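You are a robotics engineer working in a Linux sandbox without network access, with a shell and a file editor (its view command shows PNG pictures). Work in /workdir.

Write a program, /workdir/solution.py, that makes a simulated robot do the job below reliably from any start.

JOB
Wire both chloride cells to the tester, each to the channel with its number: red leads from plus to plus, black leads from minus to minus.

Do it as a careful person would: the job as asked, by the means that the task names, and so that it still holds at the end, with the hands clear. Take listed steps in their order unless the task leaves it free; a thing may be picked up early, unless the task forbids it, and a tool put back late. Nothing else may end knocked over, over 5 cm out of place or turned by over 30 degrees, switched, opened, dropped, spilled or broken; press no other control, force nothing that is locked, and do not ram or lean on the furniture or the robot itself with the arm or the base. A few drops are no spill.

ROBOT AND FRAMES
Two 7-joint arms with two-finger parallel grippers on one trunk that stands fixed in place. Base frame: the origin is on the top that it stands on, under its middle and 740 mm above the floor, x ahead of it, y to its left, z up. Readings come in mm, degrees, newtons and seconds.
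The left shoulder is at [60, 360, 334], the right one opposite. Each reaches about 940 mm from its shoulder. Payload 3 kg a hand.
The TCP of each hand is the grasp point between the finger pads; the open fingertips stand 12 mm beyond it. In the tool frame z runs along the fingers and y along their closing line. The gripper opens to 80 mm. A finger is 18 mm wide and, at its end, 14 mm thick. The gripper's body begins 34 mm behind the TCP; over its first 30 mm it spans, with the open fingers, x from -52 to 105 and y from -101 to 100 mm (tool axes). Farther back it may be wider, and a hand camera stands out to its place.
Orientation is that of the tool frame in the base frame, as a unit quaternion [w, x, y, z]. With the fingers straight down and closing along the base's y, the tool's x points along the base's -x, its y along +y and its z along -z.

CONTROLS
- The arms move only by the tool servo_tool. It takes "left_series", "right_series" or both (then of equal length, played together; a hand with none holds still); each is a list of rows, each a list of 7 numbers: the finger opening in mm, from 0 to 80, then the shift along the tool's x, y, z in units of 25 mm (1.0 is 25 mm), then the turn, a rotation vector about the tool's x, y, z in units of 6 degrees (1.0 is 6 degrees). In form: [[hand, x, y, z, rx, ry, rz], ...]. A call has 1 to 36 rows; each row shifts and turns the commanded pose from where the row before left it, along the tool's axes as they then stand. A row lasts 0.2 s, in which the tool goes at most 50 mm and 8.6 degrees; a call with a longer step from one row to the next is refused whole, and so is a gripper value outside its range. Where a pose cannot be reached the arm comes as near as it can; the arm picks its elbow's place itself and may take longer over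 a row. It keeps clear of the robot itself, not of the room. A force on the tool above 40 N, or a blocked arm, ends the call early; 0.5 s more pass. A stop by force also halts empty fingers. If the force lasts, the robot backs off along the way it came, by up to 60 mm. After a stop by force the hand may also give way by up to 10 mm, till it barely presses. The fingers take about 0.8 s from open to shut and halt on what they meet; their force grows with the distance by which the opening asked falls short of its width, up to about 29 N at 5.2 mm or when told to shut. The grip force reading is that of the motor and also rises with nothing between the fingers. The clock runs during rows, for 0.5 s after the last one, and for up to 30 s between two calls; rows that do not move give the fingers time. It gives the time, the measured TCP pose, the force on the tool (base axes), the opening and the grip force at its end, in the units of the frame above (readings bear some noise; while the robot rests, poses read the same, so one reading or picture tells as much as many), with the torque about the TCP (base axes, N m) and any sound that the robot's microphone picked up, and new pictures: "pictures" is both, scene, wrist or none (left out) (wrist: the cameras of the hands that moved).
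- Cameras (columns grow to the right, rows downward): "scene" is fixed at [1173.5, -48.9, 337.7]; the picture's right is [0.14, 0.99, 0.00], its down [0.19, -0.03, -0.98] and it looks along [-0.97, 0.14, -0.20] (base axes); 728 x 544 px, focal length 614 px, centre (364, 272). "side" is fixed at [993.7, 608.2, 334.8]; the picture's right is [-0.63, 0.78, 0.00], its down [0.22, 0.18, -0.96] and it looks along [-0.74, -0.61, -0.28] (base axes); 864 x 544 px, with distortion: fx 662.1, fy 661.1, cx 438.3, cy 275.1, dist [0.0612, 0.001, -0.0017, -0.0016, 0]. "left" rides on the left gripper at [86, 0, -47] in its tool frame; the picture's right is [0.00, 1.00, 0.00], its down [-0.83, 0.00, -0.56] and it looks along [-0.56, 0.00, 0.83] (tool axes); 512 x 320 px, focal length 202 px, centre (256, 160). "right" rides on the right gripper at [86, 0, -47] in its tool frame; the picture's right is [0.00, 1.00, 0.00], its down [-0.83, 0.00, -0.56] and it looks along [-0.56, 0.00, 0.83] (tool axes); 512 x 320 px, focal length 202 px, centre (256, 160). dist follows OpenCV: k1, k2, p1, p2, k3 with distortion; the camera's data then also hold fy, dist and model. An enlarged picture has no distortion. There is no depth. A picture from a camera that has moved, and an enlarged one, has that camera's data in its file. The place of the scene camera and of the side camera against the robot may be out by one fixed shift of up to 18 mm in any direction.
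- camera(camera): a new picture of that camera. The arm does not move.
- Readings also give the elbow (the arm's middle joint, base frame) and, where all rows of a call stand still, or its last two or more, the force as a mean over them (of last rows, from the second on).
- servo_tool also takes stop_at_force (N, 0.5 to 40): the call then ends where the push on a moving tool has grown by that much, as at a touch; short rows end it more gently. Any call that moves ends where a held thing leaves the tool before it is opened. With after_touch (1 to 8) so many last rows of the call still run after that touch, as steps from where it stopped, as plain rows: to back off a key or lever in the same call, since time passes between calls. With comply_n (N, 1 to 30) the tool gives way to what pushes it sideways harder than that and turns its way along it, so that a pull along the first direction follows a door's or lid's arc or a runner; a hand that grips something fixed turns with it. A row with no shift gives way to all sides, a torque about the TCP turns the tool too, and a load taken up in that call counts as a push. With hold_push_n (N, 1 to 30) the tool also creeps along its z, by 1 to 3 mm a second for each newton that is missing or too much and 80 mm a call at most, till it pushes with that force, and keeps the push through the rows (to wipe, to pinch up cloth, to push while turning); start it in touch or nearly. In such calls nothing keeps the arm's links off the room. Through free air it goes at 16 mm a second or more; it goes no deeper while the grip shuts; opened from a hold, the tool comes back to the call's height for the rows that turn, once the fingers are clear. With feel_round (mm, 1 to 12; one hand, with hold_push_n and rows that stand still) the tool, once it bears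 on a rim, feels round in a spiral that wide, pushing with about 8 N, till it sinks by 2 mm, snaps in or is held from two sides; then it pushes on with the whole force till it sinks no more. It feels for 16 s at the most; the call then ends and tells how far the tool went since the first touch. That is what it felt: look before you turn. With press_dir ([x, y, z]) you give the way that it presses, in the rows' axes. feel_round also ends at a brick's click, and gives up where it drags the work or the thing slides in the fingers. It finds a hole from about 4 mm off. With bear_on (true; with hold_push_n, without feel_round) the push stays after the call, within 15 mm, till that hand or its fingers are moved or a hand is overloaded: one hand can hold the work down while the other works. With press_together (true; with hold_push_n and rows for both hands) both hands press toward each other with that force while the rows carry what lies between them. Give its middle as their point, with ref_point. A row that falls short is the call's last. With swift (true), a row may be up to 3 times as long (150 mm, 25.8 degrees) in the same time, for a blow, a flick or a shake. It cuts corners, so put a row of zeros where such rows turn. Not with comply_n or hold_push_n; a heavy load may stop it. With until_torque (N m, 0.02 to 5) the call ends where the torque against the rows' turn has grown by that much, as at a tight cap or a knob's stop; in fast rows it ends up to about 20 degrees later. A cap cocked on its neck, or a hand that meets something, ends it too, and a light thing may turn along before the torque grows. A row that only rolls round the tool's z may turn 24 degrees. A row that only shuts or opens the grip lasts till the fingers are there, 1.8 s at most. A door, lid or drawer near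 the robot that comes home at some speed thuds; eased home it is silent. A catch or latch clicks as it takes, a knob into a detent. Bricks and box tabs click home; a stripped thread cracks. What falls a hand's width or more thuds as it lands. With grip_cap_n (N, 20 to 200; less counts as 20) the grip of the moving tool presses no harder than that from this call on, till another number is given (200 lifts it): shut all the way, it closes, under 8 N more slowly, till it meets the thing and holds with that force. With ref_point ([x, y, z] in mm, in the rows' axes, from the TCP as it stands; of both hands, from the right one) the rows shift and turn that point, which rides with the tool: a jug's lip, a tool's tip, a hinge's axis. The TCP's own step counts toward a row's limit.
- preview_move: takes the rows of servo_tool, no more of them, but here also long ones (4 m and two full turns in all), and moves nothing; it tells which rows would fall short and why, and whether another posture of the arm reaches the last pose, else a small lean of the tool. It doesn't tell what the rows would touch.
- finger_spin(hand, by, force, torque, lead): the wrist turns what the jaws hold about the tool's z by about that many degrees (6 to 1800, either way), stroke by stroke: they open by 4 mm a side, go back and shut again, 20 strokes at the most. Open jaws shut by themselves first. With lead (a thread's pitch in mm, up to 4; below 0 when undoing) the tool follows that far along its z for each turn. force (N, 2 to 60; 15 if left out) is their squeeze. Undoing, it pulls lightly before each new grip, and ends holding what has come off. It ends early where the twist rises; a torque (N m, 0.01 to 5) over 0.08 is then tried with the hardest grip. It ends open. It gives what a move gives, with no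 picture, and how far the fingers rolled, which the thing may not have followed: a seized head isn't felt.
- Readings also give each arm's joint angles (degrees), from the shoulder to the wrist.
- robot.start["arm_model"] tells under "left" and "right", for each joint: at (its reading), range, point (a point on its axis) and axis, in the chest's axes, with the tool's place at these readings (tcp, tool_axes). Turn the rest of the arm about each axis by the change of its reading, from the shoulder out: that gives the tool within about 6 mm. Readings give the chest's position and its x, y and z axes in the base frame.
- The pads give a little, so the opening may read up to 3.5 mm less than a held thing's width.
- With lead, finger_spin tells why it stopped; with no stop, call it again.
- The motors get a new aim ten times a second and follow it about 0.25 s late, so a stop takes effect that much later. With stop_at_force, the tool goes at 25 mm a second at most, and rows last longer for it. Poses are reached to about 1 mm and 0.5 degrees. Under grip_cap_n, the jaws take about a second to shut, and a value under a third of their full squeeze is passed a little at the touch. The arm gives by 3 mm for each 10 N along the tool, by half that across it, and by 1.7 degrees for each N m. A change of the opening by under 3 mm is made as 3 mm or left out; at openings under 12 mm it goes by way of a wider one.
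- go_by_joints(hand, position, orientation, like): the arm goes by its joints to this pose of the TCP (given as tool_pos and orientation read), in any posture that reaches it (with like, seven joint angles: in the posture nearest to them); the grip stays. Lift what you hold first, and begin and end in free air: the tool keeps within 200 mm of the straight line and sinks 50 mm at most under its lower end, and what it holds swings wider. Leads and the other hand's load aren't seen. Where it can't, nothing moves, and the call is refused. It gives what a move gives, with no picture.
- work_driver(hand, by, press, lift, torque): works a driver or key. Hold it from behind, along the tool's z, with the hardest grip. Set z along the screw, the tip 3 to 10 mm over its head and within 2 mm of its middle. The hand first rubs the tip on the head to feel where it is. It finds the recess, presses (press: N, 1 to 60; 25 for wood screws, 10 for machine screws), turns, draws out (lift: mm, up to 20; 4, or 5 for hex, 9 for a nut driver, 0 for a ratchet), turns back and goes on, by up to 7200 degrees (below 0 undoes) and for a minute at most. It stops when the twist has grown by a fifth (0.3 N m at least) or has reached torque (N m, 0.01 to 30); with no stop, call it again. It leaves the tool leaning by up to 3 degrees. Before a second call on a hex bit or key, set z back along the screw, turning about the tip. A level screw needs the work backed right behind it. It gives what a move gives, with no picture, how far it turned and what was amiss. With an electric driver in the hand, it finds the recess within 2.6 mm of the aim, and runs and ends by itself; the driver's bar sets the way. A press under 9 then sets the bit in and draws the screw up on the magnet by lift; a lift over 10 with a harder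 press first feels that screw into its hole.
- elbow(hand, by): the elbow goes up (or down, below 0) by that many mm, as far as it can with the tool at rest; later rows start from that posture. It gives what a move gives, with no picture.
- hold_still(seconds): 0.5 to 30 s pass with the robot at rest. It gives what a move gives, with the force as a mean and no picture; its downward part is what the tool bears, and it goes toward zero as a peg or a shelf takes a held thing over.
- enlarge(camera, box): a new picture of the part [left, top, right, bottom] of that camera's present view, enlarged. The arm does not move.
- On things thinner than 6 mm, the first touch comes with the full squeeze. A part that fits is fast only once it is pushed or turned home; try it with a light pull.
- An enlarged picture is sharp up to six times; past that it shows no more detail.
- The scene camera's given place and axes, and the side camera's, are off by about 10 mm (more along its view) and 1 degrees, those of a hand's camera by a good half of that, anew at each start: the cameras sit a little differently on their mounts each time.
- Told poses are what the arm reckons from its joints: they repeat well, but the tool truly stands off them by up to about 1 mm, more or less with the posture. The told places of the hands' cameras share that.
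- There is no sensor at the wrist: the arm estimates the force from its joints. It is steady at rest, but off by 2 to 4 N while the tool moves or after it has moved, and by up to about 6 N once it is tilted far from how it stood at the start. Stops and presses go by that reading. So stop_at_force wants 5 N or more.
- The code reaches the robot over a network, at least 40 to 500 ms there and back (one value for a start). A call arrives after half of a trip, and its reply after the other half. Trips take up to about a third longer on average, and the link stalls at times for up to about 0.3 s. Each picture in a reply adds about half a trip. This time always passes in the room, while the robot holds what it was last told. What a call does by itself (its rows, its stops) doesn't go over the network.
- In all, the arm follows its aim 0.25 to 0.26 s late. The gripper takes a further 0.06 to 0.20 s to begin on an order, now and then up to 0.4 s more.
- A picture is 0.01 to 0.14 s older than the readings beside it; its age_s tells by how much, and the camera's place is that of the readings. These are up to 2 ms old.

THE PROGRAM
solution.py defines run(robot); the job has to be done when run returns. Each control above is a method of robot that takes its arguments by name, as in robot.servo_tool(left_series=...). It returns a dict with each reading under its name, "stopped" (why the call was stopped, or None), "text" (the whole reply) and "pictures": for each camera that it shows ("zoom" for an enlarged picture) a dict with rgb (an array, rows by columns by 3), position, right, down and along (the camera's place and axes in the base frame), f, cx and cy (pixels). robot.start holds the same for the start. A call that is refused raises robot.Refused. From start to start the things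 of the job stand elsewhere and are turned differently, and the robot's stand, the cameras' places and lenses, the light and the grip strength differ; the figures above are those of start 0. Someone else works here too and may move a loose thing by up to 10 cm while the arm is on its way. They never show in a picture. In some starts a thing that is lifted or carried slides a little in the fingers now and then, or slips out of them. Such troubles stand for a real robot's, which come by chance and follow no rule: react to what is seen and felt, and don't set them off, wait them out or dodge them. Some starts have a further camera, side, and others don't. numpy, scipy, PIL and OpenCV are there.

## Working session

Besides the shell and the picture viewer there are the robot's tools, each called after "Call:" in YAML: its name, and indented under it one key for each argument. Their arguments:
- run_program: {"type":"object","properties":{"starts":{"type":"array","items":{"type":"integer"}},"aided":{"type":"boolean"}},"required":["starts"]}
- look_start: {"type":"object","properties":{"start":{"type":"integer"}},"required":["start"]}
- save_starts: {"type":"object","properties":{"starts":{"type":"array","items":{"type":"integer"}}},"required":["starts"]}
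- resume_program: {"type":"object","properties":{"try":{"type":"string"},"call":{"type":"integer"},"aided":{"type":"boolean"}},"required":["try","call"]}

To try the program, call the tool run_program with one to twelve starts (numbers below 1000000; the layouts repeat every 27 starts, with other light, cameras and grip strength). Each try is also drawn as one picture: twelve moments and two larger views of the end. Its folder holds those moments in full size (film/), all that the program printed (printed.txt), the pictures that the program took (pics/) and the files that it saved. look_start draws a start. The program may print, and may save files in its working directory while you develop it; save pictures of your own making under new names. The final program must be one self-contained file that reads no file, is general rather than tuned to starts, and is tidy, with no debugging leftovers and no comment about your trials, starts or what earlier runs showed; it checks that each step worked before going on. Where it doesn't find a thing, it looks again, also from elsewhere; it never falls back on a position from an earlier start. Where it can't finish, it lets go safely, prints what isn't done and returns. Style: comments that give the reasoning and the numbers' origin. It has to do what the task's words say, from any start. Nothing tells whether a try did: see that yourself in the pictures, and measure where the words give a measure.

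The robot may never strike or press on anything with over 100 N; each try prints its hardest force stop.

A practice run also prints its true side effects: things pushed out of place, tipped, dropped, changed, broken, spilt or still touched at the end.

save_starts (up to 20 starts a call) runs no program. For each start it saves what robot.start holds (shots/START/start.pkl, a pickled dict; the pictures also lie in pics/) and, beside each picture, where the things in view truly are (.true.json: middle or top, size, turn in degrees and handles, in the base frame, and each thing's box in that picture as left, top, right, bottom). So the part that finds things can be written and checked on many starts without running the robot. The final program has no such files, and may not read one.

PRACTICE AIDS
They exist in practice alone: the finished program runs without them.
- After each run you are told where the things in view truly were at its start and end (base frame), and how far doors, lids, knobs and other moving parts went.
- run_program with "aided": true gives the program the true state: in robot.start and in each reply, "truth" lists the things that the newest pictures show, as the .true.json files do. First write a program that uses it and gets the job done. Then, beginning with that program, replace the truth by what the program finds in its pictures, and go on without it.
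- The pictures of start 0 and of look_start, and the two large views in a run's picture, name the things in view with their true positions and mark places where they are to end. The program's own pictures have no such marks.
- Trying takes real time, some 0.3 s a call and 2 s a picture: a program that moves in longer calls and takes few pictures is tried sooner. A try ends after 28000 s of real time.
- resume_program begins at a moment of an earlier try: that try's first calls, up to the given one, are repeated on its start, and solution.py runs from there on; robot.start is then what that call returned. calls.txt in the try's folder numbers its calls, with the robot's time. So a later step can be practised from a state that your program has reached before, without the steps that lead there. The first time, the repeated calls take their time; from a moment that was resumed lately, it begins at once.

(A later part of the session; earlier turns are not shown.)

```bash
cd /workdir && cat src/c_leads.py
```

```text
# --------------------------------------------------------------------------------- leads

FLANKS, FRONT_RIM, REAR_RIM = slice(0, 60), slice(60, 72), slice(72, 80)     # of plug_outline


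def plug_outline(view, front, yaw):
    """A plug's silhouette: the flanks of body and boot, and the body's two rims."""
    axis = heading(yaw)
    camera_back = (view.position - front) @ axis
    towards = view.position - front - camera_back * axis
    distance, towards = length(towards), unit(towards)
    across = np.cross(axis, towards)
    on_boot = np.linspace(0.3, 0.85, 6)
    backs = np.r_[np.linspace(1.5, BODY - 2, 24), BODY + BOOT * on_boot]
    radii = np.r_[np.full(24, BODY_RADIUS), np.interp(on_boot, [0, 1], BOOT_RADII)][:, None]
    points, tangents, outward = [], [], []
    for side in (-1, 1):
        rim = radii / distance * towards + side * np.sqrt(1 - (radii / distance) ** 2) * across
        points.append(front + backs[:, None] * axis + radii * rim)
        tangents.append(np.tile(axis, (len(backs), 1)))
        outward.append(np.tile(side * across, (len(backs), 1)))
    # Of an end face, the far rim borders on the background if the face is in view.  Pin
    # and boot cover the middle of the rims.
    for back, way, shares in ((0.0, -1, np.linspace(0.45, 0.8, 6)), (BODY, 1, np.linspace(0.76, 0.9, 4))):
        shares = np.r_[-shares, shares][:, None]
        near = np.sign((back - camera_back) * way)
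        rim = shares * across + near * np.sqrt(1 - shares ** 2) * towards
        points.append(front + back * axis + BODY_RADIUS * rim)
        tangents.append(np.cross(axis, rim))
        outward.append(np.tile(way * axis, (len(shares), 1)))
    return view.outline(np.vstack(points), np.vstack(tangents), np.vstack(outward))


def colour_at(view, plug):
    """The colour of the plug's body, or None if nothing dark or red is there."""
    pixels = view.project(np.array([plug.at(back) for back in np.linspace(3, 15, 7)]))
    flanks = view.project(np.array([plug.at(4.0) + side * heading(plug.yaw + 90) for side in (-12, 12)]))
    r, g, _ = (np.median(sample(channel, pixels)) for channel in cv2.split(view.rgb / 255))
    if excess(r, g) > 0.2:
        return "red"
    return "black" if g < 0.85 * sample(view.rgb[..., 1] / 255, flanks).max() else None


def fit_plug(view, plug, slack):
    """The plug as this picture shows it within slack mm at the same height, or None."""
    height = plug.front[2]
    reach = max(slack * view.f / length(plug.front - view.position), 4.0)
    # The middle, not the front, is fitted, so that place and yaw are independent.
    def placed(values):
        return np.array([*values[:2], height]) - BODY / 2 * heading(values[2]), values[2]

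    values, misses = fit_edges(lambda v: [plug_outline(view, *placed(v))], [*plug.at(BODY / 2)[:2], plug.yaw],
                               [slack, slack, 3 * slack], [reach, reach * 0.7, reach / 2, reach / 3, 3, 2.5])
    fitted = Plug(plug.colour, *placed(values))
    matched = np.abs(misses) < 1.5
    flanks, rim = matched[FLANKS].mean(), matched[FRONT_RIM].mean()
    return fitted if flanks > 0.45 and rim > 0.3 and colour_at(view, fitted) == plug.colour else None


def fit_held(view, plug):
    """The front of a held plug, or None.  The pads keep its yaw and hide all but 12 mm of it."""
    free = np.r_[0:10, 30:40, FRONT_RIM]

    def outlines(values):
        _, pixels, normals = plug_outline(view, np.array([*values, plug.front[2]]), plug.yaw)
        return [(view, pixels[free], normals[free])]

    millimetre = view.f / length(plug.front - view.position)
    values, misses = fit_edges(outlines, plug.front[:2], [4, 4], millimetre * np.array([5, 3, 2, 1, 0.6]))
    matched = np.abs(misses) < 0.4 * millimetre
    return np.array([*values, plug.front[2]]) if min(matched[:20].mean(), matched[20:].mean()) > 0.4 else None


def gap_at(view, seated):
    """How far the plug in a socket stands proud of the pose seated, or None if none is there.

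    The front rim is lost against the disc of the same colour, so the rear rim is sought.
    """
    gaps = np.arange(-3.0, PIN, 0.25)
    contrasts = []
    for gap in gaps:
        _, pixels, normals = plug_outline(view, seated.at(gap), seated.yaw)
        step = 0.8 * view.f / length(seated.front - view.position) * normals[REAR_RIM]
        inside, outside = (sample(view.light, pixels[REAR_RIM] + way * step) for way in (-1, 1))
        contrasts.append(np.mean((outside - inside) / (outside + inside + 0.01)))
    gap = float(gaps[np.argmax(contrasts)])
    there = colour_at(view, Plug(seated.colour, seated.at(gap + 12), seated.yaw)) == seated.colour
    return gap if there and max(contrasts) > 0.15 else None


class BenchMap:
    """Pictures laid flat on the bench, a millimetre to a pixel, as red and black ink."""
    LEVEL = 5.0              # between the axes of a lying cord and a lying plug
    ORIGIN = np.array([130.0, -760.0])
    SIZE = (640, 1520)       # all that the hands can reach in front of the arms' bases
    STEP = 5.0               # of a traced cord

    def __init__(self):
        self.views = []
        self.detail, self.seen = np.zeros((2, *self.SIZE), np.float32)
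        self.ink = dict(zip(COLOURS, np.zeros((2, *self.SIZE), np.float32)))

    @staticmethod
    def detail_of(view, points):
        """Pixels to the millimetre, less for a slanting ray, which shows cords too thick."""
        return view.f * view.position[2] ** 2 / length(points - view.position) ** 3

    def add(self, view, hidden):
        """Take over what this picture shows best; hidden lists convex solids by their corners."""
        points = grid(*(o + np.arange(n) + 0.5 for o, n in zip(self.ORIGIN, self.SIZE)), [self.LEVEL])
        points = points.reshape(*self.SIZE, 3)
        pixels = view.project(points)
        free = np.ones(view.rgb.shape[:2], np.uint8)
        for corners in hidden:
            hull = cv2.convexHull(view.project(corners).clip(-5000, 5000).astype(np.int32))
            cv2.fillConvexPoly(free, hull, 0)
        detail = self.detail_of(view, points) * sample(free, pixels, 0) * view.shows(pixels, 1)
        sharp = cv2.GaussianBlur(view.balanced(), (0, 0), 0.5 * view.f / view.position[2])
        flat = cv2.remap(sharp, (pixels - 0.5).astype(np.float32), None, cv2.INTER_CUBIC,
                         borderMode=cv2.BORDER_REPLICATE)
        # Closing with a square wider than two plugs leaves the bare bench and its broad shadows.
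        bare = cv2.morphologyEx(cv2.GaussianBlur(flat[..., 1], (0, 0), 2), cv2.MORPH_CLOSE, np.ones((33, 33)))
        r, g, _ = cv2.split(flat / np.maximum(bare, 0.15)[..., None])
        # Against the bench, red has an excess of 0.5, black a green of 0.3 and shadow of 0.75.
        inks = {"red": ramp(excess(r, g), 0.12, 0.34), "black": ramp(g, 0.72, 0.52) * ramp(excess(r, g), 0.16, 0.08)}
        better = detail > self.detail
        for colour, ink in inks.items():     # closing fills the streak of gloss on a plug
            self.ink[colour][better] = cv2.morphologyEx(ink, cv2.MORPH_CLOSE, np.ones((3, 3)))[better]
        self.detail[better], self.seen[better] = detail[better], 1
        self.views.append(view)

    def value(self, image, points):
        return sample(image, (points[..., :2] - self.ORIGIN)[..., ::-1])

    def cover(self, image, point, yaw, backs, sides):
        """The square millimetres that an image covers of a rectangle along a plug."""
        points = point[:2] + grid(np.arange(*backs), np.arange(*sides)) @ turn("z", yaw)[:2, :2].T
        return float(self.value(image, points).sum())

    def foreign(self, plug):
        """An image of all that lies about, except this plug and the first half of its cord."""
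        def draw(points, value, width):
            pixels = np.int32(np.array(points)[:, :2] - self.ORIGIN)[:, ::-1]
            cv2.polylines(image, [pixels], False, value, width)

        image = np.minimum(sum(self.ink.values()), 1)
        draw([plug.at(0), plug.at(BODY + BOOT)], 0.0, 17)
        draw(self.follow(plug)[0][0], 0.0, 10)
        for other in itertools.chain(*map(self.plugs, COLOURS)):     # bright pins leave no ink
            if length(other.front - plug.front) > 8:
                draw([other.at(0), other.at(-PIN)], 1.0, 4)
        return image

    def plugs(self, colour):
        """The lying plugs of this colour, the clearest first."""
        ink = self.ink[colour]
        # Points as (behind the body's middle, sideways), with the ink due there and a weight:
        # both halves of the body and the boot are inked; beside them and ahead nothing is.
        parts = ((grid([-12, -8, -4, 0], [-4.5, 0, 4.5]), 1, 2), (grid([0, 4, 8, 12], [-4.5, 0, 4.5]), 1, 2),
                 (grid([18, 22, 26, 30], [0]), 1, 1), (grid(np.arange(-12, 13, 6), [-11, 11]), 0, 1.5),
                 (grid([24, 28], [-7, 7]), 0, 0.7), (grid([-19, -22], [-5, 5]), 0, 1),
                 (grid([-38, -42, -46], [-2, 0, 2]), 0, 0.7))
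        whole = cv2.erode(self.seen, np.ones((15, 15)))
        middles = np.argwhere((cv2.blur(ink, (9, 9)) * whole)[::2, ::2] > 0.55) * 2 + self.ORIGIN + 0.5
        yaws = np.arange(-180, 180, 6)
        scores = np.zeros((len(middles), len(yaws)))
        for (column, yaw), (points, due, weight) in itertools.product(enumerate(yaws), parts):
            places = middles[:, None] + points @ turn("z", yaw)[:2, :2].T
            fits = (1 - np.abs(self.value(ink, places) - due)) * (0.5 + 0.5 * self.value(self.seen, places))
            scores[:, column] += weight * fits.mean(1) / sum(part[2] for part in parts)
        plugs = []
        for row in np.argsort(-scores.max(1)):
            yaw, score = float(yaws[scores[row].argmax()]), scores[row].max()
            plug = Plug(colour, np.array([*middles[row], BODY_RADIUS]) - BODY / 2 * heading(yaw), yaw, score)
            if score > 0.76 and all(length(plug.at(b) - other.at(a)) > 10 for other in plugs
                                    for a in (5, 15, 25, 35) for b in (10, 20)):
                plugs.append(plug)
        return plugs

    def follow(self, plug):
        """Beam search along the first half of a plug's cord: paths, end headings and costs."""
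        # A seated plug is above the bench and shows on the map where the ray through it lands.
        view = max(self.views, key=lambda v: self.detail_of(v, plug.at(BODY) * [1, 1, 0]))
        boot, beyond = (view.at_height(view.project(plug.at(BODY + BOOT + d)), self.LEVEL) for d in (0, 5))
        bends = np.array([-20, -11, -5, 0, 5, 11, 20])
        paths, yaws, costs = boot[None, None, :2], np.array([yaw_of(beyond - boot)]), np.zeros(1)
        ink = cv2.GaussianBlur(self.ink[plug.colour], (0, 0), 1.0)
        for _ in range(round(CORD / 2 / self.STEP)):
            parents = np.repeat(np.arange(len(yaws)), len(bends))
            bend = np.tile(bends, len(yaws))
            yaws = yaws[parents] + bend
            ends = paths[parents, -1] + self.STEP * np.c_[np.cos(np.radians(yaws)), np.sin(np.radians(yaws))]
            blank = 1 - np.minimum(1.8 * self.value(ink, ends), 1)
            # A hidden stretch is neither for nor against a path.
            costs = costs[parents] + np.where(self.value(self.seen, ends) > 0.5, blank, 0.3) + (bend / 35) ** 2
            order = np.argsort(costs)
            cells = np.c_[ends / 2.5, yaws / 10][order].round().astype(int) @ [1 << 24, 1 << 12, 1]
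            keep = order[np.sort(np.unique(cells, return_index=True)[1])[:700]]
            paths = np.concatenate([paths[parents[keep]], ends[keep, None]], 1)
            yaws, costs = yaws[keep], costs[keep]
        return paths, yaws, costs

    def pairs(self, plugs):
        """Which of these plugs (of one colour) share a cord, as pairs of indices.

        Two traced halves are one cord if they meet head on.  The cost counts steps without
        ink: a cord in full view has under 10, two strange halves have 30 and more.
        """
        halves = [self.follow(plug) for plug in plugs]
        joins = []
        for i, j in itertools.combinations(range(len(plugs)), 2):
            (paths_a, yaws_a, costs_a), (paths_b, yaws_b, costs_b) = halves[i], halves[j]
            gap = paths_b[None, :, -1] - paths_a[:, None, -1]
            ahead = np.c_[np.cos(np.radians(yaws_a)), np.sin(np.radians(yaws_a))][:, None]
            along = np.sum(gap * ahead, -1)
            aside = length(gap - along[..., None] * ahead)
            kink = wrap(yaws_b[None] - yaws_a[:, None] + 180)
            misfit = np.sqrt((along / 10) ** 2 + (aside / 5) ** 2 + (kink / 20) ** 2)
            joins.append((float(np.min(costs_a[:, None] + costs_b[None] + misfit)), i, j))
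        self.joins = sorted(joins)
        pairs = []
        for cost, i, j in sorted(joins):
            if cost < 19 and not any({i, j} & set(pair) for pair in pairs):
                pairs.append((i, j))
        return pairs
```

```bash
cd /workdir && cat src/d_motion.py src/e_station.py
```

```text
# -------------------------------------------------------------------------------- motion

# A lying plug can be taken with up to 45 degrees of lean before the hand's body meets the
# bench, and the camera clears the housings at a socket from 30 degrees on.
LEAN = 40.0
TRAVEL_Z = 74.0              # the TCP's height at which fingers and plug pass over seated plugs
CAMERA = np.array([86.0, 0.0, -47.0])        # in the tool frame; close enough to aim with
CAMERA_TILT = 34.0           # the line of sight from the tool's z, toward the fingers


@dataclass
class Pose:
    """A hand pose.  At yaw 0 the fingers close along y, and a lean points them at the robot."""
    position: np.ndarray
    yaw: float
    lean: float = LEAN

    @classmethod
    def with_camera_at(cls, position, yaw, lean):
        pose = cls(np.array(position, float), yaw, lean)
        return pose.moved(-pose.axes @ CAMERA)

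    @classmethod
    def pinching(cls, point, yaw, lean=LEAN):
        """With the fingertips' lowest edge on the bench at this point."""
        pose = cls(np.array([*point[:2], 0.0]), yaw, lean)
        return pose.moved(-pose.axes @ [-9.0 if lean > 0 else 0.0, 0.0, 12.0])

    @property
    def axes(self):
        return turn("z", self.yaw) @ turn("y", self.lean) @ np.diag([-1.0, 1.0, -1.0])

    def place(self, local):
        return self.position + np.asarray(local) @ self.axes.T

    def moved(self, shift):
        return Pose(self.position + shift, self.yaw, self.lean)

    def raised_to(self, z):
        return self.moved(UP * max(z - self.position[2], 0.0))

    def steps_to(self, goal, step, angle=7.0):
        shift, yaw, lean = goal.position - self.position, goal.yaw - self.yaw, goal.lean - self.lean
        count = int(np.ceil(max(length(shift) / step, np.hypot(yaw, lean) / angle, 1)))
        return [Pose(self.position + k * shift, self.yaw + k * yaw, self.lean + k * lean)
                for k in np.arange(1, count + 1) / count]


def surface(low, high):
    """Points on the faces of a box, at most 12 mm apart."""
    points = grid(*(np.linspace(a, b, int(np.ceil(abs(b - a) / 12)) + 1) for a, b in zip(low, high)))
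    return points[np.any(np.isclose(points, low) | np.isclose(points, high), 1)]


# Boxes round the hand in the tool frame, within the given span: the body's narrow and wide
# part, the box on its back, the camera with its bracket, and the wrist.
HAND = np.vstack([surface(*box) for box in (
    ([-21, -102, -60], [21, 102, -34]), ([-31, -102, -105], [31, 102, -60]), ([-54, -18, -84], [-31, 18, -46]),
    ([68, -24, -85], [105, 24, -52]), ([31, -24, -110], [85, 24, -80]), ([-55, -55, -210], [55, 55, -105]))])
FINGER = np.vstack([surface([-9, 0, -10], [9, 14, 12]), surface([-10, 0, -34], [10, 27, -10])])


def hand_points(opening):
    finger = FINGER + [0, opening / 2, 0]
    return np.vstack([HAND, finger, finger * [1, -1, 1]])


def clearance(points, obstacles):
    """The least distance from these points to any (housing, boxes in its frame)."""
    least = np.inf
    for housing, boxes in obstacles:
        local = housing.local(points)
        for low, high in boxes:
            least = min(least, length(np.maximum(np.maximum(low - local, local - high), 0)).min())
    return least


class Arm:
    """One arm with its camera; side is 1 for the left and -1 for the right."""

    def __init__(self, robot, name, side):
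        self.robot, self.name, self.side = robot, name, side
        self.reading = robot.start
        self.mount = np.zeros(6)
        self.opening = 80.0
        self.parking = Pose(np.array([430.0, side * 560.0, 290.0]), 0.0)

    def read(self, quantity):
        return np.array(self.reading[f"{self.name}_{quantity}"], float)

    @property
    def axes(self):
        return Rotation.from_quat(np.roll(self.read("orientation"), -1)).as_matrix()

    @property
    def pose(self):
        x, y, z = self.axes.T
        return Pose(self.read("tool_pos"), wrap(yaw_of(y) - 90), float(np.degrees(np.arctan2(x[2], -z[2]))))

    @property
    def width(self):
        return float(self.read("gripper_width"))

    def spare_reach(self, pose):
        """How far inside the arm's range a pose lies.

        From the arm model: the last joint's axis is 207 mm behind the TCP and 88 mm beside
        the wrist's centre, which can be 260 to 700 mm from the shoulder.
        """
        arm = pose.place(np.array([0, 0, -207.0])) - [60, self.side * 360, 334]
        along = arm @ pose.axes[:, 2]
        distance = np.hypot(along, np.sqrt(arm @ arm - along ** 2) - 88)
        return min(700 - distance, distance - 260)

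    def call(self, control, **arguments):
        try:
            return control(**arguments)
        except self.robot.Refused as refusal:
            raise Trouble(f"a call was refused: {refusal}") from refusal

    def play(self, rows, **options):
        """Rows of shift and turn; tells why they were stopped, if they were."""
        series = [[self.opening, *map(float, row)] for row in rows]
        self.reading = self.call(self.robot.servo_tool, **{f"{self.name}_series": series}, **options)
        return self.reading["stopped"]

    def rows_through(self, goals, step):
        """Rows from the measured pose, so that what the last move fell short is made good."""
        pose, axes, rows = self.pose, self.axes, []
        for goal in goals:
            for following in pose.steps_to(goal, step):
                rows.append([*(following.position - pose.position) @ axes / 25,
                             *Rotation.from_matrix(axes.T @ following.axes).as_rotvec(degrees=True) / 6])
                pose, axes = following, following.axes
        return rows

    def move(self, *goals, step=40.0):
        """Through free air, step mm to a row."""
        rows = self.rows_through(goals, step)
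        for first in range(0, len(rows), 36):
            stopped = self.play(rows[first:first + 36])
            if stopped:
                raise Trouble(f"the {self.name} hand was stopped: {stopped}")
        if length(self.pose.position - goals[-1].position) > 12:
            raise Trouble(f"the {self.name} hand fell short of its goal")

    def settle(self, goal):
        """Go to a pose close by and make good what friction in the joints holds back."""
        for _ in range(3):
            if self.play(self.rows_through([goal], 10.0) + [[0] * 6]):
                raise Trouble(f"the {self.name} hand met something")
            if length(self.pose.position - goal.position) < 0.6:
                break

    def nudge(self, shift, step, force=None):
        """Shift the commanded pose, which keeps up a push; true if a force ended the move."""
        count = int(np.ceil(length(shift) / step))
        options = {"stop_at_force": force} if force else {}
        return bool(self.play([[*shift @ self.axes / 25 / count, 0, 0, 0]] * count, **options))

    def twist(self, axis, point, degrees):
        """Five times to and fro about an axis through a point in the tool frame."""
        turns = np.diff([0, 1, 0, -1] * 5 + [0]) * degrees / 6
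        self.play([[0, 0, 0, *k * axis @ self.axes] for k in turns], ref_point=[float(v) for v in point])

    def heard(self, sound):
        return sound in str(self.reading.get("heard"))

    def grip(self, opening):
        self.opening = float(opening)
        self.play([[0] * 6] * 3)

    def look(self, at=None, zoom=1.0):
        """A picture, enlarged round a point if one is given."""
        if at is None:
            return View(self.call(self.robot.camera, camera=self.name)["pictures"][self.name], self.mount)
        picture = self.robot.start["pictures"][self.name]
        size = np.array(picture["rgb"].shape[1::-1])
        right, down, along = (self.axes @ turn("y", -CAMERA_TILT) @ turn("z", 90)).T
        ray = at - self.pose.position - self.axes @ (CAMERA + turn("y", -CAMERA_TILT) @ turn("z", 90) @ self.mount[:3])
        half = size / 2 / zoom
        middle = np.clip(size / 2 + picture["f"] * np.array([ray @ right, ray @ down]) / (ray @ along), half, size - half)
        box = [int(v) for v in (*(middle - half), *(middle + half))]
        return View(self.call(self.robot.enlarge, camera=self.name, box=box)["pictures"]["zoom"], self.mount)

    def finger_shadows(self):
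        """Solids that safely cover the fingers, to mask them in a picture."""
        inner = self.width / 2
        return [self.pose.place(corners([-12, side * (inner - 4), -34], [12, side * (inner + 30), 15])) for side in (-1, 1)]


# ----------------------------------------------------------------------------------- job

GRIP_BACK = 24.0             # the fingertips take a plug's body this far behind its front
GRIP_OPENING = 24.0          # 5 mm of play on either side of a plug
TWIST = 4.0                  # of a plug in its socket; that swings the hand's body by 6 mm
FOOTPRINT = (-17, 15), (-27, 28)             # of the open fingers up to a plug's height: along, across
# Offsets (sideways, up) at which to feel for a hole: a honeycomb whose cells the hole covers.
SEARCH = ((0, 0), (-1.7, -1), (1.7, 1), (1.7, -1), (-1.7, 1), (0, -2), (0, 2), (0, -4), (0, 4))


@dataclass(eq=False)
class Port:
    """A socket that is to get a plug."""
    name: str
    housing: Housing
    index: int
    seated: bool = False

    def plug(self, gap=0.0):
        """A plug in line with the socket, its body's front so far from the face."""
        front = self.housing.socket(self.index) + gap * heading(self.housing.yaw)
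        return Plug(COLOURS[self.index % 2], front, self.housing.yaw)


@dataclass(eq=False)
class Wire:
    """A connection to make: its two ports, in the order of their y, and where its lead lay."""
    colour: str
    ports: list
    spot: np.ndarray = None

    @property
    def seated(self):
        return [port for port in self.ports if port.seated]

    @property
    def middle(self):
        return np.mean([port.plug(100).front for port in self.ports], 0)

    @property
    def done(self):
        return len(self.seated) == 2


def holding(plug):
    """The hand's pose when it holds a plug that is placed like this."""
    return Pose.pinching(plug.at(GRIP_BACK), plug.yaw).moved(UP * (plug.front[2] - BODY_RADIUS))


def carrying(plug, front):
    """The same for a plug whose front is known to lie here in the tool frame."""
    pose = Pose(plug.front, plug.yaw)
    return pose.moved(-pose.axes @ front)


def shifted(cell, change):
    """A cell with its middle shifted and turned by (x, y, degrees)."""
    yaw = cell.yaw + change[2]
    return Housing(CELL, [*(cell.middle + CELL.depth / 2 * heading(yaw))[:2] + change[:2], yaw])


def change_between(before, after):
    return np.array([*(after.middle - before.middle)[:2], after.yaw - before.yaw])


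class Station:
    """What stands on the bench, and how the arms get about between it."""

    def __init__(self, robot):
        self.arms = [Arm(robot, "right", -1), Arm(robot, "left", 1)]
        self.arm = None      # the one at work; the other is parked
        self.tester = None
        self.cells = []
        self.wires = []

    @property
    def housings(self):
        return [h for h in (self.tester, *self.cells) if h is not None]

    @property
    def ports(self):
        return [port for wire in self.wires for port in wire.ports]

    def obstacles(self, without=None):
        found = []
        for housing in self.housings:
            sides = [housing.build.sockets[p.index] for p in self.ports if p.housing is housing and p.seated]
            plugs = [([0, s - 8, SOCKET_Z - 7], [BODY + 5, s + 8, SOCKET_Z + 7]) for s in sides]
            if housing is not without:
                found.append((housing, np.array(housing.blocks() + plugs, float)))
        return found

    def room(self, pose, opening=GRIP_OPENING, without=None):
        return clearance(pose.place(hand_points(opening)), self.obstacles(without))

    def use(self, arm):
        if self.arm is not arm:
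            self.park()
            self.arm = arm

    def park(self):
        if self.arm is not None:
            self.travel(self.arm.parking)
            self.arm = None

    def arm_for(self, *poses):
        """The arm at work if it reaches all these poses with some to spare, else the better one."""
        spare = {arm: min(arm.spare_reach(pose) for pose in poses) for arm in self.arms}
        best = max(self.arms, key=lambda arm: min(spare[arm], 60) + 45 * (arm is self.arm and spare[arm] > 0))
        return best if spare[best] > -10 else None

    def travel(self, goal, step=40.0, ceiling=260.0):
        """Go to a pose above the leads, straight if that is clear, else further out or higher up."""
        arm = self.arm
        start, goal_above = arm.pose.raised_to(TRAVEL_Z), goal.raised_to(TRAVEL_Z)
        opening = max(arm.opening, arm.width)
        needed = min(12.0, self.room(start, opening) - 1, self.room(goal_above, opening) - 1)
        for out, height in itertools.product((0, 30, 60, 100, 140), (TRAVEL_Z, ceiling)):
            middle = [p.moved(out * heading(0)).raised_to(height) for p in (start, goal_above)]
            for way in ([goal_above], [middle[0], goal_above], [middle[1], goal_above], [*middle, goal_above]):
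                poses = [p for a, b in zip([start, *way], way) for p in a.steps_to(b, 15.0)]
                if all(self.room(p, opening) >= needed and arm.spare_reach(p) > -15 for p in poses):
                    return arm.move(start, *way, goal, step=step)
        raise Trouble("there is no clear way for the hand")

    def look_from(self, camera, yaw, lean, at=None, zoom=1.0):
        self.travel(Pose.with_camera_at(camera, yaw, lean))
        return self.arm.look(at, zoom)

    def search(self, stations):
        """Look at the row of housings from these places along the bench, one after the other."""
        for y in stations:
            pose = Pose.with_camera_at([455, y, 275], 0, 58)
            if self.arm.spare_reach(pose) > 0:
                self.travel(pose)
                view = self.arm.look()
                yield view, [housing for _, housing in find_housings(view)]

    def calibrate_camera(self):
        """Four pictures of the tester, turned toward this arm as far as its reach demands."""
        arm, tester = self.arm, self.tester
        for shift in np.linspace(0, 1, 5) * arm.side:
            aim = tester.place([0, 60 * shift, 65])
            poses = [Pose.with_camera_at(aim + out * heading(yaw) + up * UP, yaw, lean)
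                     for out, up, bearing, lean in ((155, 205, 30 * arm.side, 55), (150, 205, 0, 60),
                                                    (155, 205, -30 * arm.side, 55), (85, 215, 0, 36))
                     for yaw in [tester.yaw + bearing + 25 * shift]]
            if min(map(arm.spare_reach, poses)) > 10:
                break
        views = []
        for pose in poses:
            self.travel(pose)
            views.append(arm.look(tester.place([0, 0, 65]), 1.5))
        arm.mount, fitted = calibrate(views, tester)
        tester.pose = fitted.pose
        return views

    def face_view(self, housing):
        """A close picture of a cell's face, to which its pose is fitted."""
        for swing in (0, 20, -20, 40, -40):
            yaw = housing.yaw + swing
            pose = Pose.with_camera_at(housing.place([0, 0, 240]) + 130 * heading(yaw), yaw, 58)
            if self.arm.spare_reach(pose) > 0 and self.room(pose, self.arm.opening) > 15:
                self.travel(pose)
                view = self.arm.look(housing.place([0, 0, 80]), 1.8)
                fitted = fit_housing(view, housing, 12)
                if fitted:
                    housing.pose = fitted.pose
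                    return view
        return None

    def find_cell(self, side):
        """The cell on this side of the tester and a close picture of it."""
        middle = self.tester.pose[1]
        # With the hand's room between them, a cell's middle is about 260 mm from the tester's.
        for _, housings in self.search(middle + side * np.array([260, 340, 180, 440])):
            for cell in housings:
                if cell.build is CELL and side * (cell.pose[1] - middle) > TESTER.half_width:
                    view = self.face_view(cell)
                    if view:
                        return cell, view
        raise Trouble("a cell was not found")

    def find_tester(self):
        for arm in self.arms:
            self.use(arm)
            for _, housings in self.search(arm.side * np.array([60, 220, -80, 380])):
                for housing in housings:
                    if housing.build is TESTER:
                        self.tester = housing
                        try:
                            return self.calibrate_camera()
                        except Trouble:
                            self.tester = None
        raise Trouble("the tester was not found")

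    def survey(self):
        """Calibrate both cameras, find the housings and read which cell belongs to which channel."""
        for arm in sorted(self.arms, key=lambda a: -a.side * a.pose.position[1]):
            arm.move(arm.parking)
        views = self.find_tester()
        cell_twos, first = {}, self.arm
        for arm in sorted(self.arms, key=lambda a: a is not first):
            if arm is not first:
                self.use(arm)
                views += self.calibrate_camera()
            cell, view = self.find_cell(arm.side)
            self.cells.append(cell)
            cell_twos[cell] = sum(looks_like_two(view, cell, side) for side in (-1, 1))
        channel_twos = {side: sum(looks_like_two(view, self.tester, side) for view in views) for side in (-1, 1)}
        for number, cell, side in zip((1, 2), sorted(cell_twos, key=cell_twos.get), sorted(channel_twos, key=channel_twos.get)):
            for index, (colour, pole) in enumerate(zip(COLOURS, ("minus", "plus"))):
                ports = [Port(f"cell {number} {pole}", cell, index),
                         Port(f"channel {number} {pole}", self.tester, index + 1 + side)]
                self.wires.append(Wire(colour, sorted(ports, key=lambda port: port.plug().front[1])))

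    def hidden(self):
        """What hides the bench in a picture: housings, seated plugs and the fingers."""
        return self.arm.finger_shadows() + [housing.place(corners(low - 2, high + 2))
                                            for housing, boxes in self.obstacles() for low, high in boxes]

    def map_bench(self, stations):
        """From straight above, with the fingers beyond the bench's edge as far as the reach allows."""
        bench = BenchMap()
        for y in sorted(stations, key=lambda y: abs(y - self.arm.pose.position[1]) if self.arm else y):
            poses = [Pose.with_camera_at([x, y, 330], 0, lean) for x, lean in ((520, 36), (490, 30), (460, 24))]
            arm = self.arm_for(poses[-1])
            if arm:
                self.use(arm)
                arm.opening = 80.0
                self.travel(next((p for p in poses if arm.spare_reach(p) > 0), poses[-1]))
                bench.add(arm.look(np.array([430, y, 0.0]), 1.3), self.hidden())
        return bench
```

```bash
cd /workdir && cat src/f_job.py dev/hooks.py
```

```text
class Job(Station):
    """Wiring, plug by plug.  Each attempt starts from a fresh look at the bench."""

    def __init__(self, robot):
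        super().__init__(robot)
        self.moved_by_us = {}    # for each cell, as (x, y, degrees)
        self.mistaken = []       # places where a close look showed no plug
        self.bad_grips = []      # poses in which a pinch failed

    # -- moving a cell

    def socket_room(self, cell, others=None):
        """The hand's least distance from the other housings while it plugs into this cell."""
        points, others = hand_points(GRIP_OPENING), others or self.obstacles(without=cell)
        return min(clearance(holding(Port("", cell, index).plug(gap)).place(points), others)
                   for gap in (-3, 20, 45) for index in (0, 1))

    def roomy_pose(self, cell):
        """The nearest pose of a cell that lets the hand, which is 204 mm wide, past the tester."""
        others = self.obstacles(without=cell)
        shell = np.vstack([surface(*box) for box in cell.blocks()])
        least = min(clearance(cell.place(shell), others) - 1, 5.0)
        changes = grid(np.arange(0, 101, 4), np.arange(-48, 49, 4), np.arange(-45, 46, 3))
        shares = np.c_[length(changes[:, :2]) / 50, np.abs(changes[:, 2]) / 30]     # of what may stay
        for change in changes[np.argsort(shares.max(1) + 0.2 * shares.sum(1))]:
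            if (self.socket_room(shifted(cell, change), others) > 11 and
                    all(clearance(shifted(cell, k * change).place(shell), others) > least for k in (0.3, 0.6, 1))):
                return shifted(cell, change)
        raise Trouble("no place for the cell leaves room for the hand")

    def relocate(self, cell):
        """Measure a cell anew, and search for it if it is no longer where it was."""
        self.use(self.arm_for(*(holding(Port("", cell, index).plug(60)) for index in (0, 1))) or self.arm)
        if not self.face_view(cell):
            cell.pose = self.find_cell(np.sign(cell.pose[1] - self.tester.pose[1]))[0].pose

    def note_move(self, cell, before):
        self.moved_by_us[cell] = self.moved_by_us.get(cell, 0) + change_between(before, cell)

    def drag(self, cell, goal):
        """Slide a cell to a goal by the top front edge of its block nearer to the tester."""
        before = Housing(CELL, cell.pose)
        side = CELL.sockets[int(cell.pose[1] < self.tester.pose[1])]
        start, end = (Pose(h.place([-1, side, CELL.height - 1]), h.yaw, 35.0) for h in (cell, goal))
        self.use(self.arm_for(start, end) or self.arm)
        arm = self.arm
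        arm.opening = 62.0
        self.travel(start.moved(-35 * start.axes[:, 2]))
        try:
            if arm.nudge(start.position - arm.pose.position, 5.0, force=10):
                raise Trouble("the fingers met the cell")
            arm.grip(0)
            if abs(arm.width - 45) > 5:
                raise Trouble("the fingers missed the cell's block")
            arm.move(*start.steps_to(end, 4.0, 1.5))
            cell.pose = goal.pose
        finally:
            arm.grip(62)
            arm.move(arm.pose.moved(-45 * arm.axes[:, 2]), step=15.0)
            self.relocate(cell)
            self.note_move(cell, before)

    def make_room(self, cell):
        for _ in range(4):
            if self.socket_room(cell) > 6:
                return
            self.relocate(cell)
            self.drag(cell, self.roomy_pose(cell))
        raise Trouble("the cell does not move clear of the tester")

    def displacement(self, cell):
        """Our move of a cell as a share of the 50 mm and 30 degrees that may stay."""
        change = self.moved_by_us.get(cell, np.zeros(3))
        return max(length(change[:2]) / 50, abs(change[2]) / 30)

    def put_back(self, cell):
        self.relocate(cell)
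        self.drag(cell, shifted(cell, self.moved_by_us[cell] * (0.4 / self.displacement(cell) - 1)))

    # -- finding a lead

    def loose_ends(self, bench, wire):
        """The lying plugs on this map that belong to the wire's lead, or [] if that is in doubt."""
        twin = next(w for w in self.wires if w.colour == wire.colour and w is not wire)
        loose = [plug for plug in bench.plugs(wire.colour)
                 if all(length(plug.front - place) > 8 for place in self.mistaken)][:6]
        if twin.done:
            return loose[:2 - len(wire.seated)]
        owners = [None] * len(loose) + [w for w in (wire, twin) for _ in w.seated]
        ends = loose + [port.plug() for w in (wire, twin) for port in w.seated]
        leads = {}
        for pair in bench.pairs(ends):
            owner = next((owners[k] for k in pair if owners[k]), None)
            if owner is None:    # an untouched lead goes to the wire to which it lies nearer
                spot = np.mean([ends[k].front for k in pair], 0)
                owner = min((w for w in (wire, twin) if not w.seated), key=lambda w: length(w.spot - spot), default=None)
            leads.setdefault(owner, pair)
        if wire in leads:
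            return [loose[k] for k in leads[wire] if k < len(loose)]
        if twin in leads and len(bench.views) > 1:
            return [plug for k, plug in enumerate(loose) if k not in leads[twin]][:2 - len(wire.seated)]
        return []

    def whole_bench(self, offset=0.0):
        return self.map_bench(self.tester.pose[1] + offset + np.array([-330, -110, 110, 330]))

    def allot_leads(self):
        """Of the two leads of a colour, each goes to the wire on its side of the bench."""
        bench = self.whole_bench()
        for colour in COLOURS:
            wires = sorted((w for w in self.wires if w.colour == colour), key=lambda w: w.middle[1])
            plugs = bench.plugs(colour)[:6]
            spots = [np.mean([plugs[k].front for k in pair], 0) for pair in bench.pairs(plugs)[:2]]
            for k, wire in enumerate(wires):
                wire.spot = sorted(spots, key=lambda spot: spot[1])[k] if len(spots) == 2 else wire.middle

    def find_lead(self, wire):
        near = np.mean([wire.spot[1]] + [port.plug().front[1] for port in wire.seated])
        for look in (lambda: self.map_bench([near]), self.whole_bench, lambda: self.whole_bench(110.0)):
            bench = look()
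            plugs = self.loose_ends(bench, wire)
            if plugs:
                wire.spot = np.mean([plug.front for plug in plugs], 0)
                return bench, plugs
        self.mistaken.clear()
        raise Trouble(f"a {wire.colour} lead was not found")

    # -- taking a plug

    def can_pinch(self, pose):
        fresh = all(length(pose.position - bad.position) > 6 or abs(pose.yaw - bad.yaw) > 12 for bad in self.bad_grips)
        return (fresh and abs(pose.yaw) < 100 and self.arm_for(pose) is not None
                and min(self.room(pose), self.room(pose.raised_to(TRAVEL_Z))) > 4)

    def plug_grip(self, bench, plug):
        """The best pose in which to take a plug for plugging, if the fingers fit round it.

        The flat pads turn a plug into line as they close, so the hand may come askew.
        """
        foreign = bench.foreign(plug)
        for skew, back in itertools.product((0, 10, -10, 20, -20, 30, -30), GRIP_BACK + np.array([0, -3, 2])):
            pose = Pose.pinching(plug.at(back), plug.yaw + skew)
            if bench.cover(foreign, plug.at(back), pose.yaw, *FOOTPRINT) < 20 and self.can_pinch(pose):
                return pose
        return None

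    def tug_grip(self, bench, plug):
        """A pose in which to take a lead anywhere, the distance from the plug's front, and the
        hand's yaw against the lead's.  Near the plug is best: there the stiff cord steers it."""
        foreign, cord = bench.foreign(plug), bench.follow(plug)[0][0]
        places = [(back, plug.at(back), plug.yaw) for back in (18, 8, 26)]
        places += [(BODY + BOOT + k * bench.STEP, cord[k], yaw_of(cord[k + 1] - cord[k - 1])) for k in range(2, 32, 2)]
        grips = []
        for (back, point, yaw), skew, flip in itertools.product(places, (0, 15, -15, 30, -30), (0, 180)):
            cost = 3 * bench.cover(foreign, point, yaw + skew, *FOOTPRINT) + back + abs(skew) / 2 + flip / 9
            grips += [(cost + abs(lean - 20) / 4, Pose.pinching(point, wrap(yaw + skew + flip), lean), back, flip)
                      for lean in (0.0, 20.0, LEAN)]
        for _, pose, back, flip in sorted(grips, key=lambda grip: grip[0]):
            if self.can_pinch(pose):
                return pose, back, flip
        self.bad_grips.clear()
        raise Trouble("the fingers fit nowhere on the lead")

    def pinch(self, pose, widths):
        """Come down until the fingertips touch the bench, and close on something of these widths."""
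        arm = self.arm
        arm.opening = GRIP_OPENING
        self.travel(pose.moved(10 * UP), step=25.0)
        touched = arm.nudge(pose.position - 6 * UP - arm.pose.position, 2.5, force=6)
        if touched and arm.pose.position[2] < pose.position[2] + 3:
            arm.grip(0)
            if widths[0] < arm.width < widths[1]:
                return
        self.bad_grips.append(pose)
        self.let_go()
        raise Trouble("the fingers did not get hold of the lead")

    def let_go(self):
        self.arm.grip(GRIP_OPENING)
        self.arm.move(self.arm.pose.moved(30 * UP), step=10.0)

    def free_place(self, bench, wire, near, back, yaw, lean):
        """The hand's pose for laying a plug, facing the housings, in a clear place close to near.

        The hand holds the lead back mm from the plug's front and is to end at this yaw and lean.
        """
        places, ink = [], sum(bench.ink.values()) + 0.3 * (1 - bench.seen)
        for x, y in grid(np.arange(340, 481, 14), near[1] + np.arange(-140, 141, 14)):
            plug = Plug(wire.colour, np.array([x, y, BODY_RADIUS]), 0.0)
            span = max([length(port.plug().at(BODY + BOOT) - plug.at(BODY + BOOT)) for port in wire.seated], default=0)
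            # The cord needs 90 mm for its two bends, and the bench ends at 590 mm.
            if span < CORD - 90 and x + back < 570:
                cost = bench.cover(ink, plug.front, 0, (-20, 60), (-36, 37)) / 2 + length(plug.front[:2] - near[:2])
                places.append((cost, plug))
        for _, plug in sorted(places, key=lambda place: place[0]):
            pose = Pose.pinching(plug.at(back), yaw, lean)
            if min(self.room(holding(plug)), self.room(pose)) > 25 and self.arm.spare_reach(pose) > 0:
                wire.spot = plug.front
                return pose
        raise Trouble("there is no free place for a plug")

    def set_down(self, pose):
        """Lay what the fingers hold on the bench, drawing it out straight, and let go."""
        arm = self.arm
        try:
            self.travel(pose.moved([-15, 0, 18]), step=20.0, ceiling=TRAVEL_Z)
            arm.nudge(pose.position + 2 * UP - arm.pose.position, 3.0, force=6)
        finally:
            self.let_go()

    def tug(self, bench, wire, plug, port):
        """Pull a plug that is covered, askew or hemmed in to a place where it can be taken."""
        pose, back, flip = self.tug_grip(bench, plug)
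        self.use(self.arm_for(pose))
        near = np.array([max(plug.front[0], 420), np.clip(port.plug().front[1], plug.front[1] - 300, plug.front[1] + 300)])
        goal = self.free_place(bench, wire, near, back, np.sign(pose.yaw) * flip / 2, pose.lean)
        self.pinch(pose, (2, 25))
        self.set_down(goal)

    def hover_look(self, bench, plug):
        """A close look on the way to a plug, which may have been moved meanwhile.

        Returns the plug, and whether its outline is clear enough to take it for plugging.
        """
        arm = self.arm
        arm.opening = 80.0
        poses = [Pose.pinching(plug.at(GRIP_BACK), share * np.clip(plug.yaw, -60, 60), lean).moved(lift * UP)
                 for lift, lean in ((75, LEAN), (130, 30.0), (190, 30.0)) for share in (1, 0.5, 0)]
        pose = next((p for p in poses if self.room(p, arm.opening) > 10 and arm.spare_reach(p) > 0), None)
        if pose is None:
            return plug, False
        self.travel(pose)
        view = arm.look(plug.at(BODY / 2), 1.6)
        bench.add(view, self.hidden())
        fitted = fit_plug(view, plug, 5)
        for seen in [fitted] if fitted else bench.plugs(plug.colour):
            if length(seen.at(BODY / 2) - plug.at(BODY / 2)) < 12:
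                return seen, seen is fitted
        self.mistaken.append(plug.front)
        raise Trouble("the plug is not where it was seen")

    # -- plugging in

    def follow_housing(self, housing):
        """Fit a housing to a picture from here; tells how far its face has moved."""
        view = self.arm.look()
        fitted = fit_housing(view, housing, 8) or fit_housing(view, housing, 24)
        if fitted is None:
            raise Trouble("a housing is not where it was seen")
        shift, housing.pose = length(fitted.pose[:2] - housing.pose[:2]), fitted.pose
        return shift

    def line_up(self, port, front):
        """Hold the pin 4 mm before a socket, going by close pictures of socket and plug.

        front tells where the plug's front should lie in the tool frame; the measured place
        is returned with the hand's pose for it.
        """
        arm = self.arm
        self.travel(carrying(port.plug(PIN + 42), front).raised_to(TRAVEL_Z), step=20.0, ceiling=TRAVEL_Z)
        self.follow_housing(port.housing)
        if port.housing is not self.tester and self.socket_room(port.housing) < 3:
            raise Trouble("the hand no longer fits before the cell")
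        arm.move(carrying(port.plug(PIN + 8), front), step=10.0)
        held = Plug(port.plug().colour, arm.pose.place(front), arm.pose.yaw)
        seen = fit_held(arm.look(held.at(8), 3.0), held) if arm.width > 9 else None
        if seen is None or length(seen - held.front) > 5:
            raise Trouble("the plug has slipped in the fingers")
        return front + (seen - held.front) @ arm.axes

    def depth(self, port, front):
        """How far the pin of the held plug is in a socket."""
        return PIN - port.housing.local(self.arm.pose.place(front))[0]

    def find_hole(self, port, front):
        """Feel for the hole with a light push; a hard one beside it would tilt the plug."""
        arm, out = self.arm, heading(port.housing.yaw)
        for aside, up in SEARCH:
            start = carrying(port.plug(PIN + 4), front).moved(aside * heading(port.housing.yaw + 90) + up * UP)
            arm.settle(start)
            # A stop relaxes the arm, so a pin that only rubbed in the hole goes on at a second push.
            for _ in range(2):
                arm.nudge((self.depth(port, front) - 12) * out, 2.0, force=8)
                if not 1.5 < self.depth(port, front) < 8:
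                    break
            if self.depth(port, front) > 4.5:
                return
            arm.move(start, step=5.0)
        raise Trouble("the pin does not find the hole")

    def push_home(self, port, front):
        """Push the held plug until it snaps in, twisting it to and fro under the load.

        The socket's spring takes 12 N.  Friction on the pin can double that, but vanishes
        along the pin while it turns, which keeps the push below the 18 N that slide a cell.
        """
        arm, out = self.arm, heading(port.housing.yaw)
        for level in (12.0, 14.0, 16.0, 18.0):
            for _ in range(5):
                missing = level - arm.read("contact_force") @ out
                if missing < 1 or self.depth(port, front) > PIN + 3:
                    break
                # Arm and pads give 1 mm to 2 N, and the leaning hand rises by a sixth of that.
                arm.nudge(min(missing / 2, 4.0) * (-out - UP / 6), 2.0)
                if arm.heard("snap"):
                    return
            arm.twist(out, front, TWIST)
            if arm.heard("snap"):
                return
        raise Trouble("the plug does not snap in")

    def inspect(self, port):
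        """How far the plug in a socket stands proud, or None if there is none."""
        pose = holding(port.plug(PIN + 42)).raised_to(TRAVEL_Z + 10)
        self.use(self.arm_for(pose) or self.arm)
        self.travel(pose)
        self.follow_housing(port.housing)
        return gap_at(self.arm.look(port.plug().at(20), 3.0), port.plug())

    def insert(self, bench, wire, port, front):
        """Plug the plug in the hand into a port, or else lay it back on the bench."""
        housing, before = port.housing, None
        try:
            front = self.line_up(port, front)
            before = Housing(housing.build, housing.pose)
            self.find_hole(port, front)
            self.push_home(port, front)
            port.seated = True
            self.let_go()
            print("SEAT", port.name, self.inspect(port))
        except Trouble:
            if not port.seated:
                self.lay_back(bench, wire, port)
            if housing is not self.tester:
                self.relocate(housing)
            raise
        finally:
            if before and housing is not self.tester:
                self.note_move(housing, before)

    def lay_back(self, bench, wire, port):
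        """Put the plug in the hand on the bench, where it will settle for a new grip."""
        arm = self.arm
        arm.nudge(36 * heading(arm.pose.yaw), 4.0)
        wire.spot = port.plug(110).front
        self.set_down(self.free_place(bench, wire, wire.spot, GRIP_BACK, 0.0, LEAN))

    def plug_in(self, wire):
        """One attempt at the next plug of a wire."""
        bench, plugs = self.find_lead(wire)
        ports = [port for port in wire.ports if not port.seated]
        if len(plugs) == 2:      # keep their order, so that the cord gets no twist
            plugs.sort(key=lambda plug: plug.front[1])
            # The plug left lying is disturbed least if the two end about 150 mm apart.
            choices = sorted(zip(plugs, ports, plugs[::-1]), key=lambda c: abs(length(c[1].plug().front - c[2].front) - 150))
        else:
            choices = [(plugs[0], min(ports, key=lambda port: length(port.plug().front - plugs[0].front)))]
        plug, port = max(choices, key=lambda c: self.plug_grip(bench, c[0]) is not None)[:2]
        lying = holding(Plug(plug.colour, plug.front, np.clip(plug.yaw, -60, 60)))
        arm = self.arm_for(lying, holding(port.plug()), holding(port.plug(PIN + 42)))
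        self.use(arm or self.arm_for(lying) or self.arm)
        plug, clear = self.hover_look(bench, plug)
        pose = self.plug_grip(bench, plug) if clear and arm else None
        if pose is None or arm.spare_reach(pose) < -10:
            return self.tug(bench, wire, plug, port)
        self.pinch(pose, (10.4, 13.6))       # the 13 mm body, less the give of the pads
        tips = pose.place([-9.0, 0, 12])
        front = tips + BODY_RADIUS * UP - length(tips[:2] - plug.front[:2]) * heading(pose.yaw)
        self.insert(bench, wire, port, (front - arm.pose.position) @ arm.axes)

    def work(self):
        self.survey()
        self.allot_leads()
        for wire in sorted(self.wires, key=lambda w: -self.arm.side * w.middle[1]):
            cell = next(port.housing for port in wire.ports if port.housing is not self.tester)
            for _ in range(8):
                try:
                    if not wire.done:
                        self.make_room(cell)
                        self.plug_in(wire)
                except Trouble as trouble:
                    print("TROUBLE", trouble)
        for cell in self.cells:
            if self.displacement(cell) > 0.8:
                self.put_back(cell)
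        self.park()
        print("END", [p.name for p in self.ports if not p.seated], list(self.moved_by_us.values()))


def run(robot):
    Job(robot).work()


# ---- development hooks
import pickle, sys, time as _time, builtins
np.set_printoptions(suppress=True, precision=1, linewidth=250)
_n = [0]; _t = [0.0]; _calls = [0]
_log = open('log.txt', 'w', buffering=1)
def note(*a): builtins.print(f'{_t[0]:6.1f} c{_calls[0]} v{_n[0]}', *a, file=_log)
def print(*a): builtins.print(*a); note('##', *a)
_call = Arm.call
def _call2(self, control, **k):
    try: r = _call(self, control, **k)
    except Trouble as e: note('   REFUSED', e); raise
    _calls[0] += 1
    if 'time_s' in r and f'{self.name}_tool_pos' in r:
        _t[0] = r['time_s']; old = self.reading; self.reading = r; p = self.pose
        f = sys._getframe(1); names = []
        while f and len(names) < 4: names.append(f.f_code.co_name); f = f.f_back
        note('    ', self.name[0], '<'.join(n for n in names if n not in ('play', 'wrapped')), len(k.get(self.name + '_series', [])), p.position, f'y{p.yaw:.1f} l{p.lean:.1f} w{self.width} F', self.read('contact_force'), r.get('stopped') or '', r.get('heard') or '')
        self.reading = old
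    return r
Arm.call = _call2
_look = Arm.look
def _look2(self, at=None, zoom=1.0):
    v = _look(self, at, zoom); _n[0] += 1
    tag = sys._getframe(1).f_code.co_name
    pickle.dump(dict(rgb=v.rgb.astype(np.uint8), f=v.f, cx=v.centre[0], cy=v.centre[1], position=v.told[0], right=v.told[1][:, 0], down=v.told[1][:, 1], along=v.told[1][:, 2],
                     mount=self.mount.copy(), tool=self.pose.position, axes=self.axes, width=self.width, time=self.reading['time_s'], at=at,
                     housings=[(h.build is TESTER, h.pose.copy()) for h in _job[0].housings] if _job else None), open(f'v{_n[0]:03d}_{tag}.pkl', 'wb'))
    return v
Arm.look = _look2
_job = []
def _show(x):
    if isinstance(x, Plug): return f'Plug({x.colour[0]} {x.front[:2]} {x.yaw:.0f} s{x.score:.2f})'
    if isinstance(x, Pose): return f'Pose({x.position} y{x.yaw:.0f} l{x.lean:.0f})'
    if isinstance(x, Port): return x.name
    if isinstance(x, Wire): return 'Wire(' + x.ports[0].name + ')'
    if isinstance(x, Housing): return f'H{x.pose}'
    if isinstance(x, (list, tuple)): return '[' + ', '.join(map(_show, x)) + ']'
    if isinstance(x, BenchMap): return 'map' + str([round(j[0]) for j in getattr(x, 'joins', [])[:4]])
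    if isinstance(x, (float, np.floating)): return f'{x:.1f}'
    if isinstance(x, View): return 'view'
    if isinstance(x, Arm): return x.name
    if callable(x): return ''
    return str(x)
def _wrap(cls, name):
    fn = getattr(cls, name) if cls else globals()[name]
    def wrapped(*a, **k):
        if cls and not _job: _job.append(a[0])
        shown = _show(a[1:] if cls else a)
        try: r = fn(*a, **k)
        except Trouble as e: note(name, shown, '!!', e); raise
        note(name, shown, '->', _show(r)); return r
    if cls: setattr(cls, name, wrapped)
    else: globals()[name] = wrapped
for _name in 'survey find_cell drag relocate put_back find_lead plug_grip tug_grip pinch free_place tug hover_look follow_housing line_up find_hole push_home inspect lay_back steady verify'.split():
    if hasattr(Job, _name): _wrap(Job, _name)
for _name in 'fit_held calibrate'.split(): _wrap(None, _name)
_le = Job.loose_ends
def _le2(self, bench, wire):
    r = _le(self, bench, wire)
    im = np.full((*bench.SIZE, 3), 255.); im -= bench.ink['black'][..., None] * 255; im -= bench.ink['red'][..., None] * [255, 255, 0]
    im = (im.clip(0, 255) * (.8 + .2 * bench.seen[..., None])).astype(np.uint8)
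    P = lambda x: tuple(int(v) for v in (x[:2] - bench.ORIGIN)[::-1])
    for p in r: cv2.arrowedLine(im, P(p.at(30)), P(p.at(-18)), (255, 120, 0), 2)
    c = np.flatnonzero(bench.seen.any(0))
    cv2.imwrite(f'm{_n[0]:03d}.png', im[60:560, c[0]:c[-1]])
    note('loose_ends', _show([bench, wire, r]))
    return r
Job.loose_ends = _le2
```

```bash
cd /workdir && ls runs | tail -15; ls runs/$(ls runs | tail -1) | head -30; ls tmp | head -50
```

```text
015_start1
016_start0
016_start1
017_start0
017_start1
017_start2
017_start3
017_start5
017_start6
018_start0
018_start1
018_start2
018_start3
018_start4
018_start5
calls.txt
film
film.png
log.txt
m020.png
m026.png
m032.png
m038.png
m044.png
m050.png
m056.png
m062.png
m064.png
pics
printed.txt
solution.py
v001_search.pkl
v002_calibrate_camera.pkl
v003_calibrate_camera.pkl
v004_calibrate_camera.pkl
v005_calibrate_camera.pkl
v006_search.pkl
v007_face_view.pkl
v008_calibrate_camera.pkl
v009_calibrate_camera.pkl
v010_calibrate_camera.pkl
v011_calibrate_camera.pkl
v012_search.pkl
v013_face_view.pkl
v014_map_bench.pkl
a.png
geo.py
m1.png
m2.png
m3.png
mont.py
pushes.sh
rleft.png
rright.png
src_v1
stats.py
t_held.py
v.png
v2.png
view.py
xleft.pkl
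xright.pkl
```

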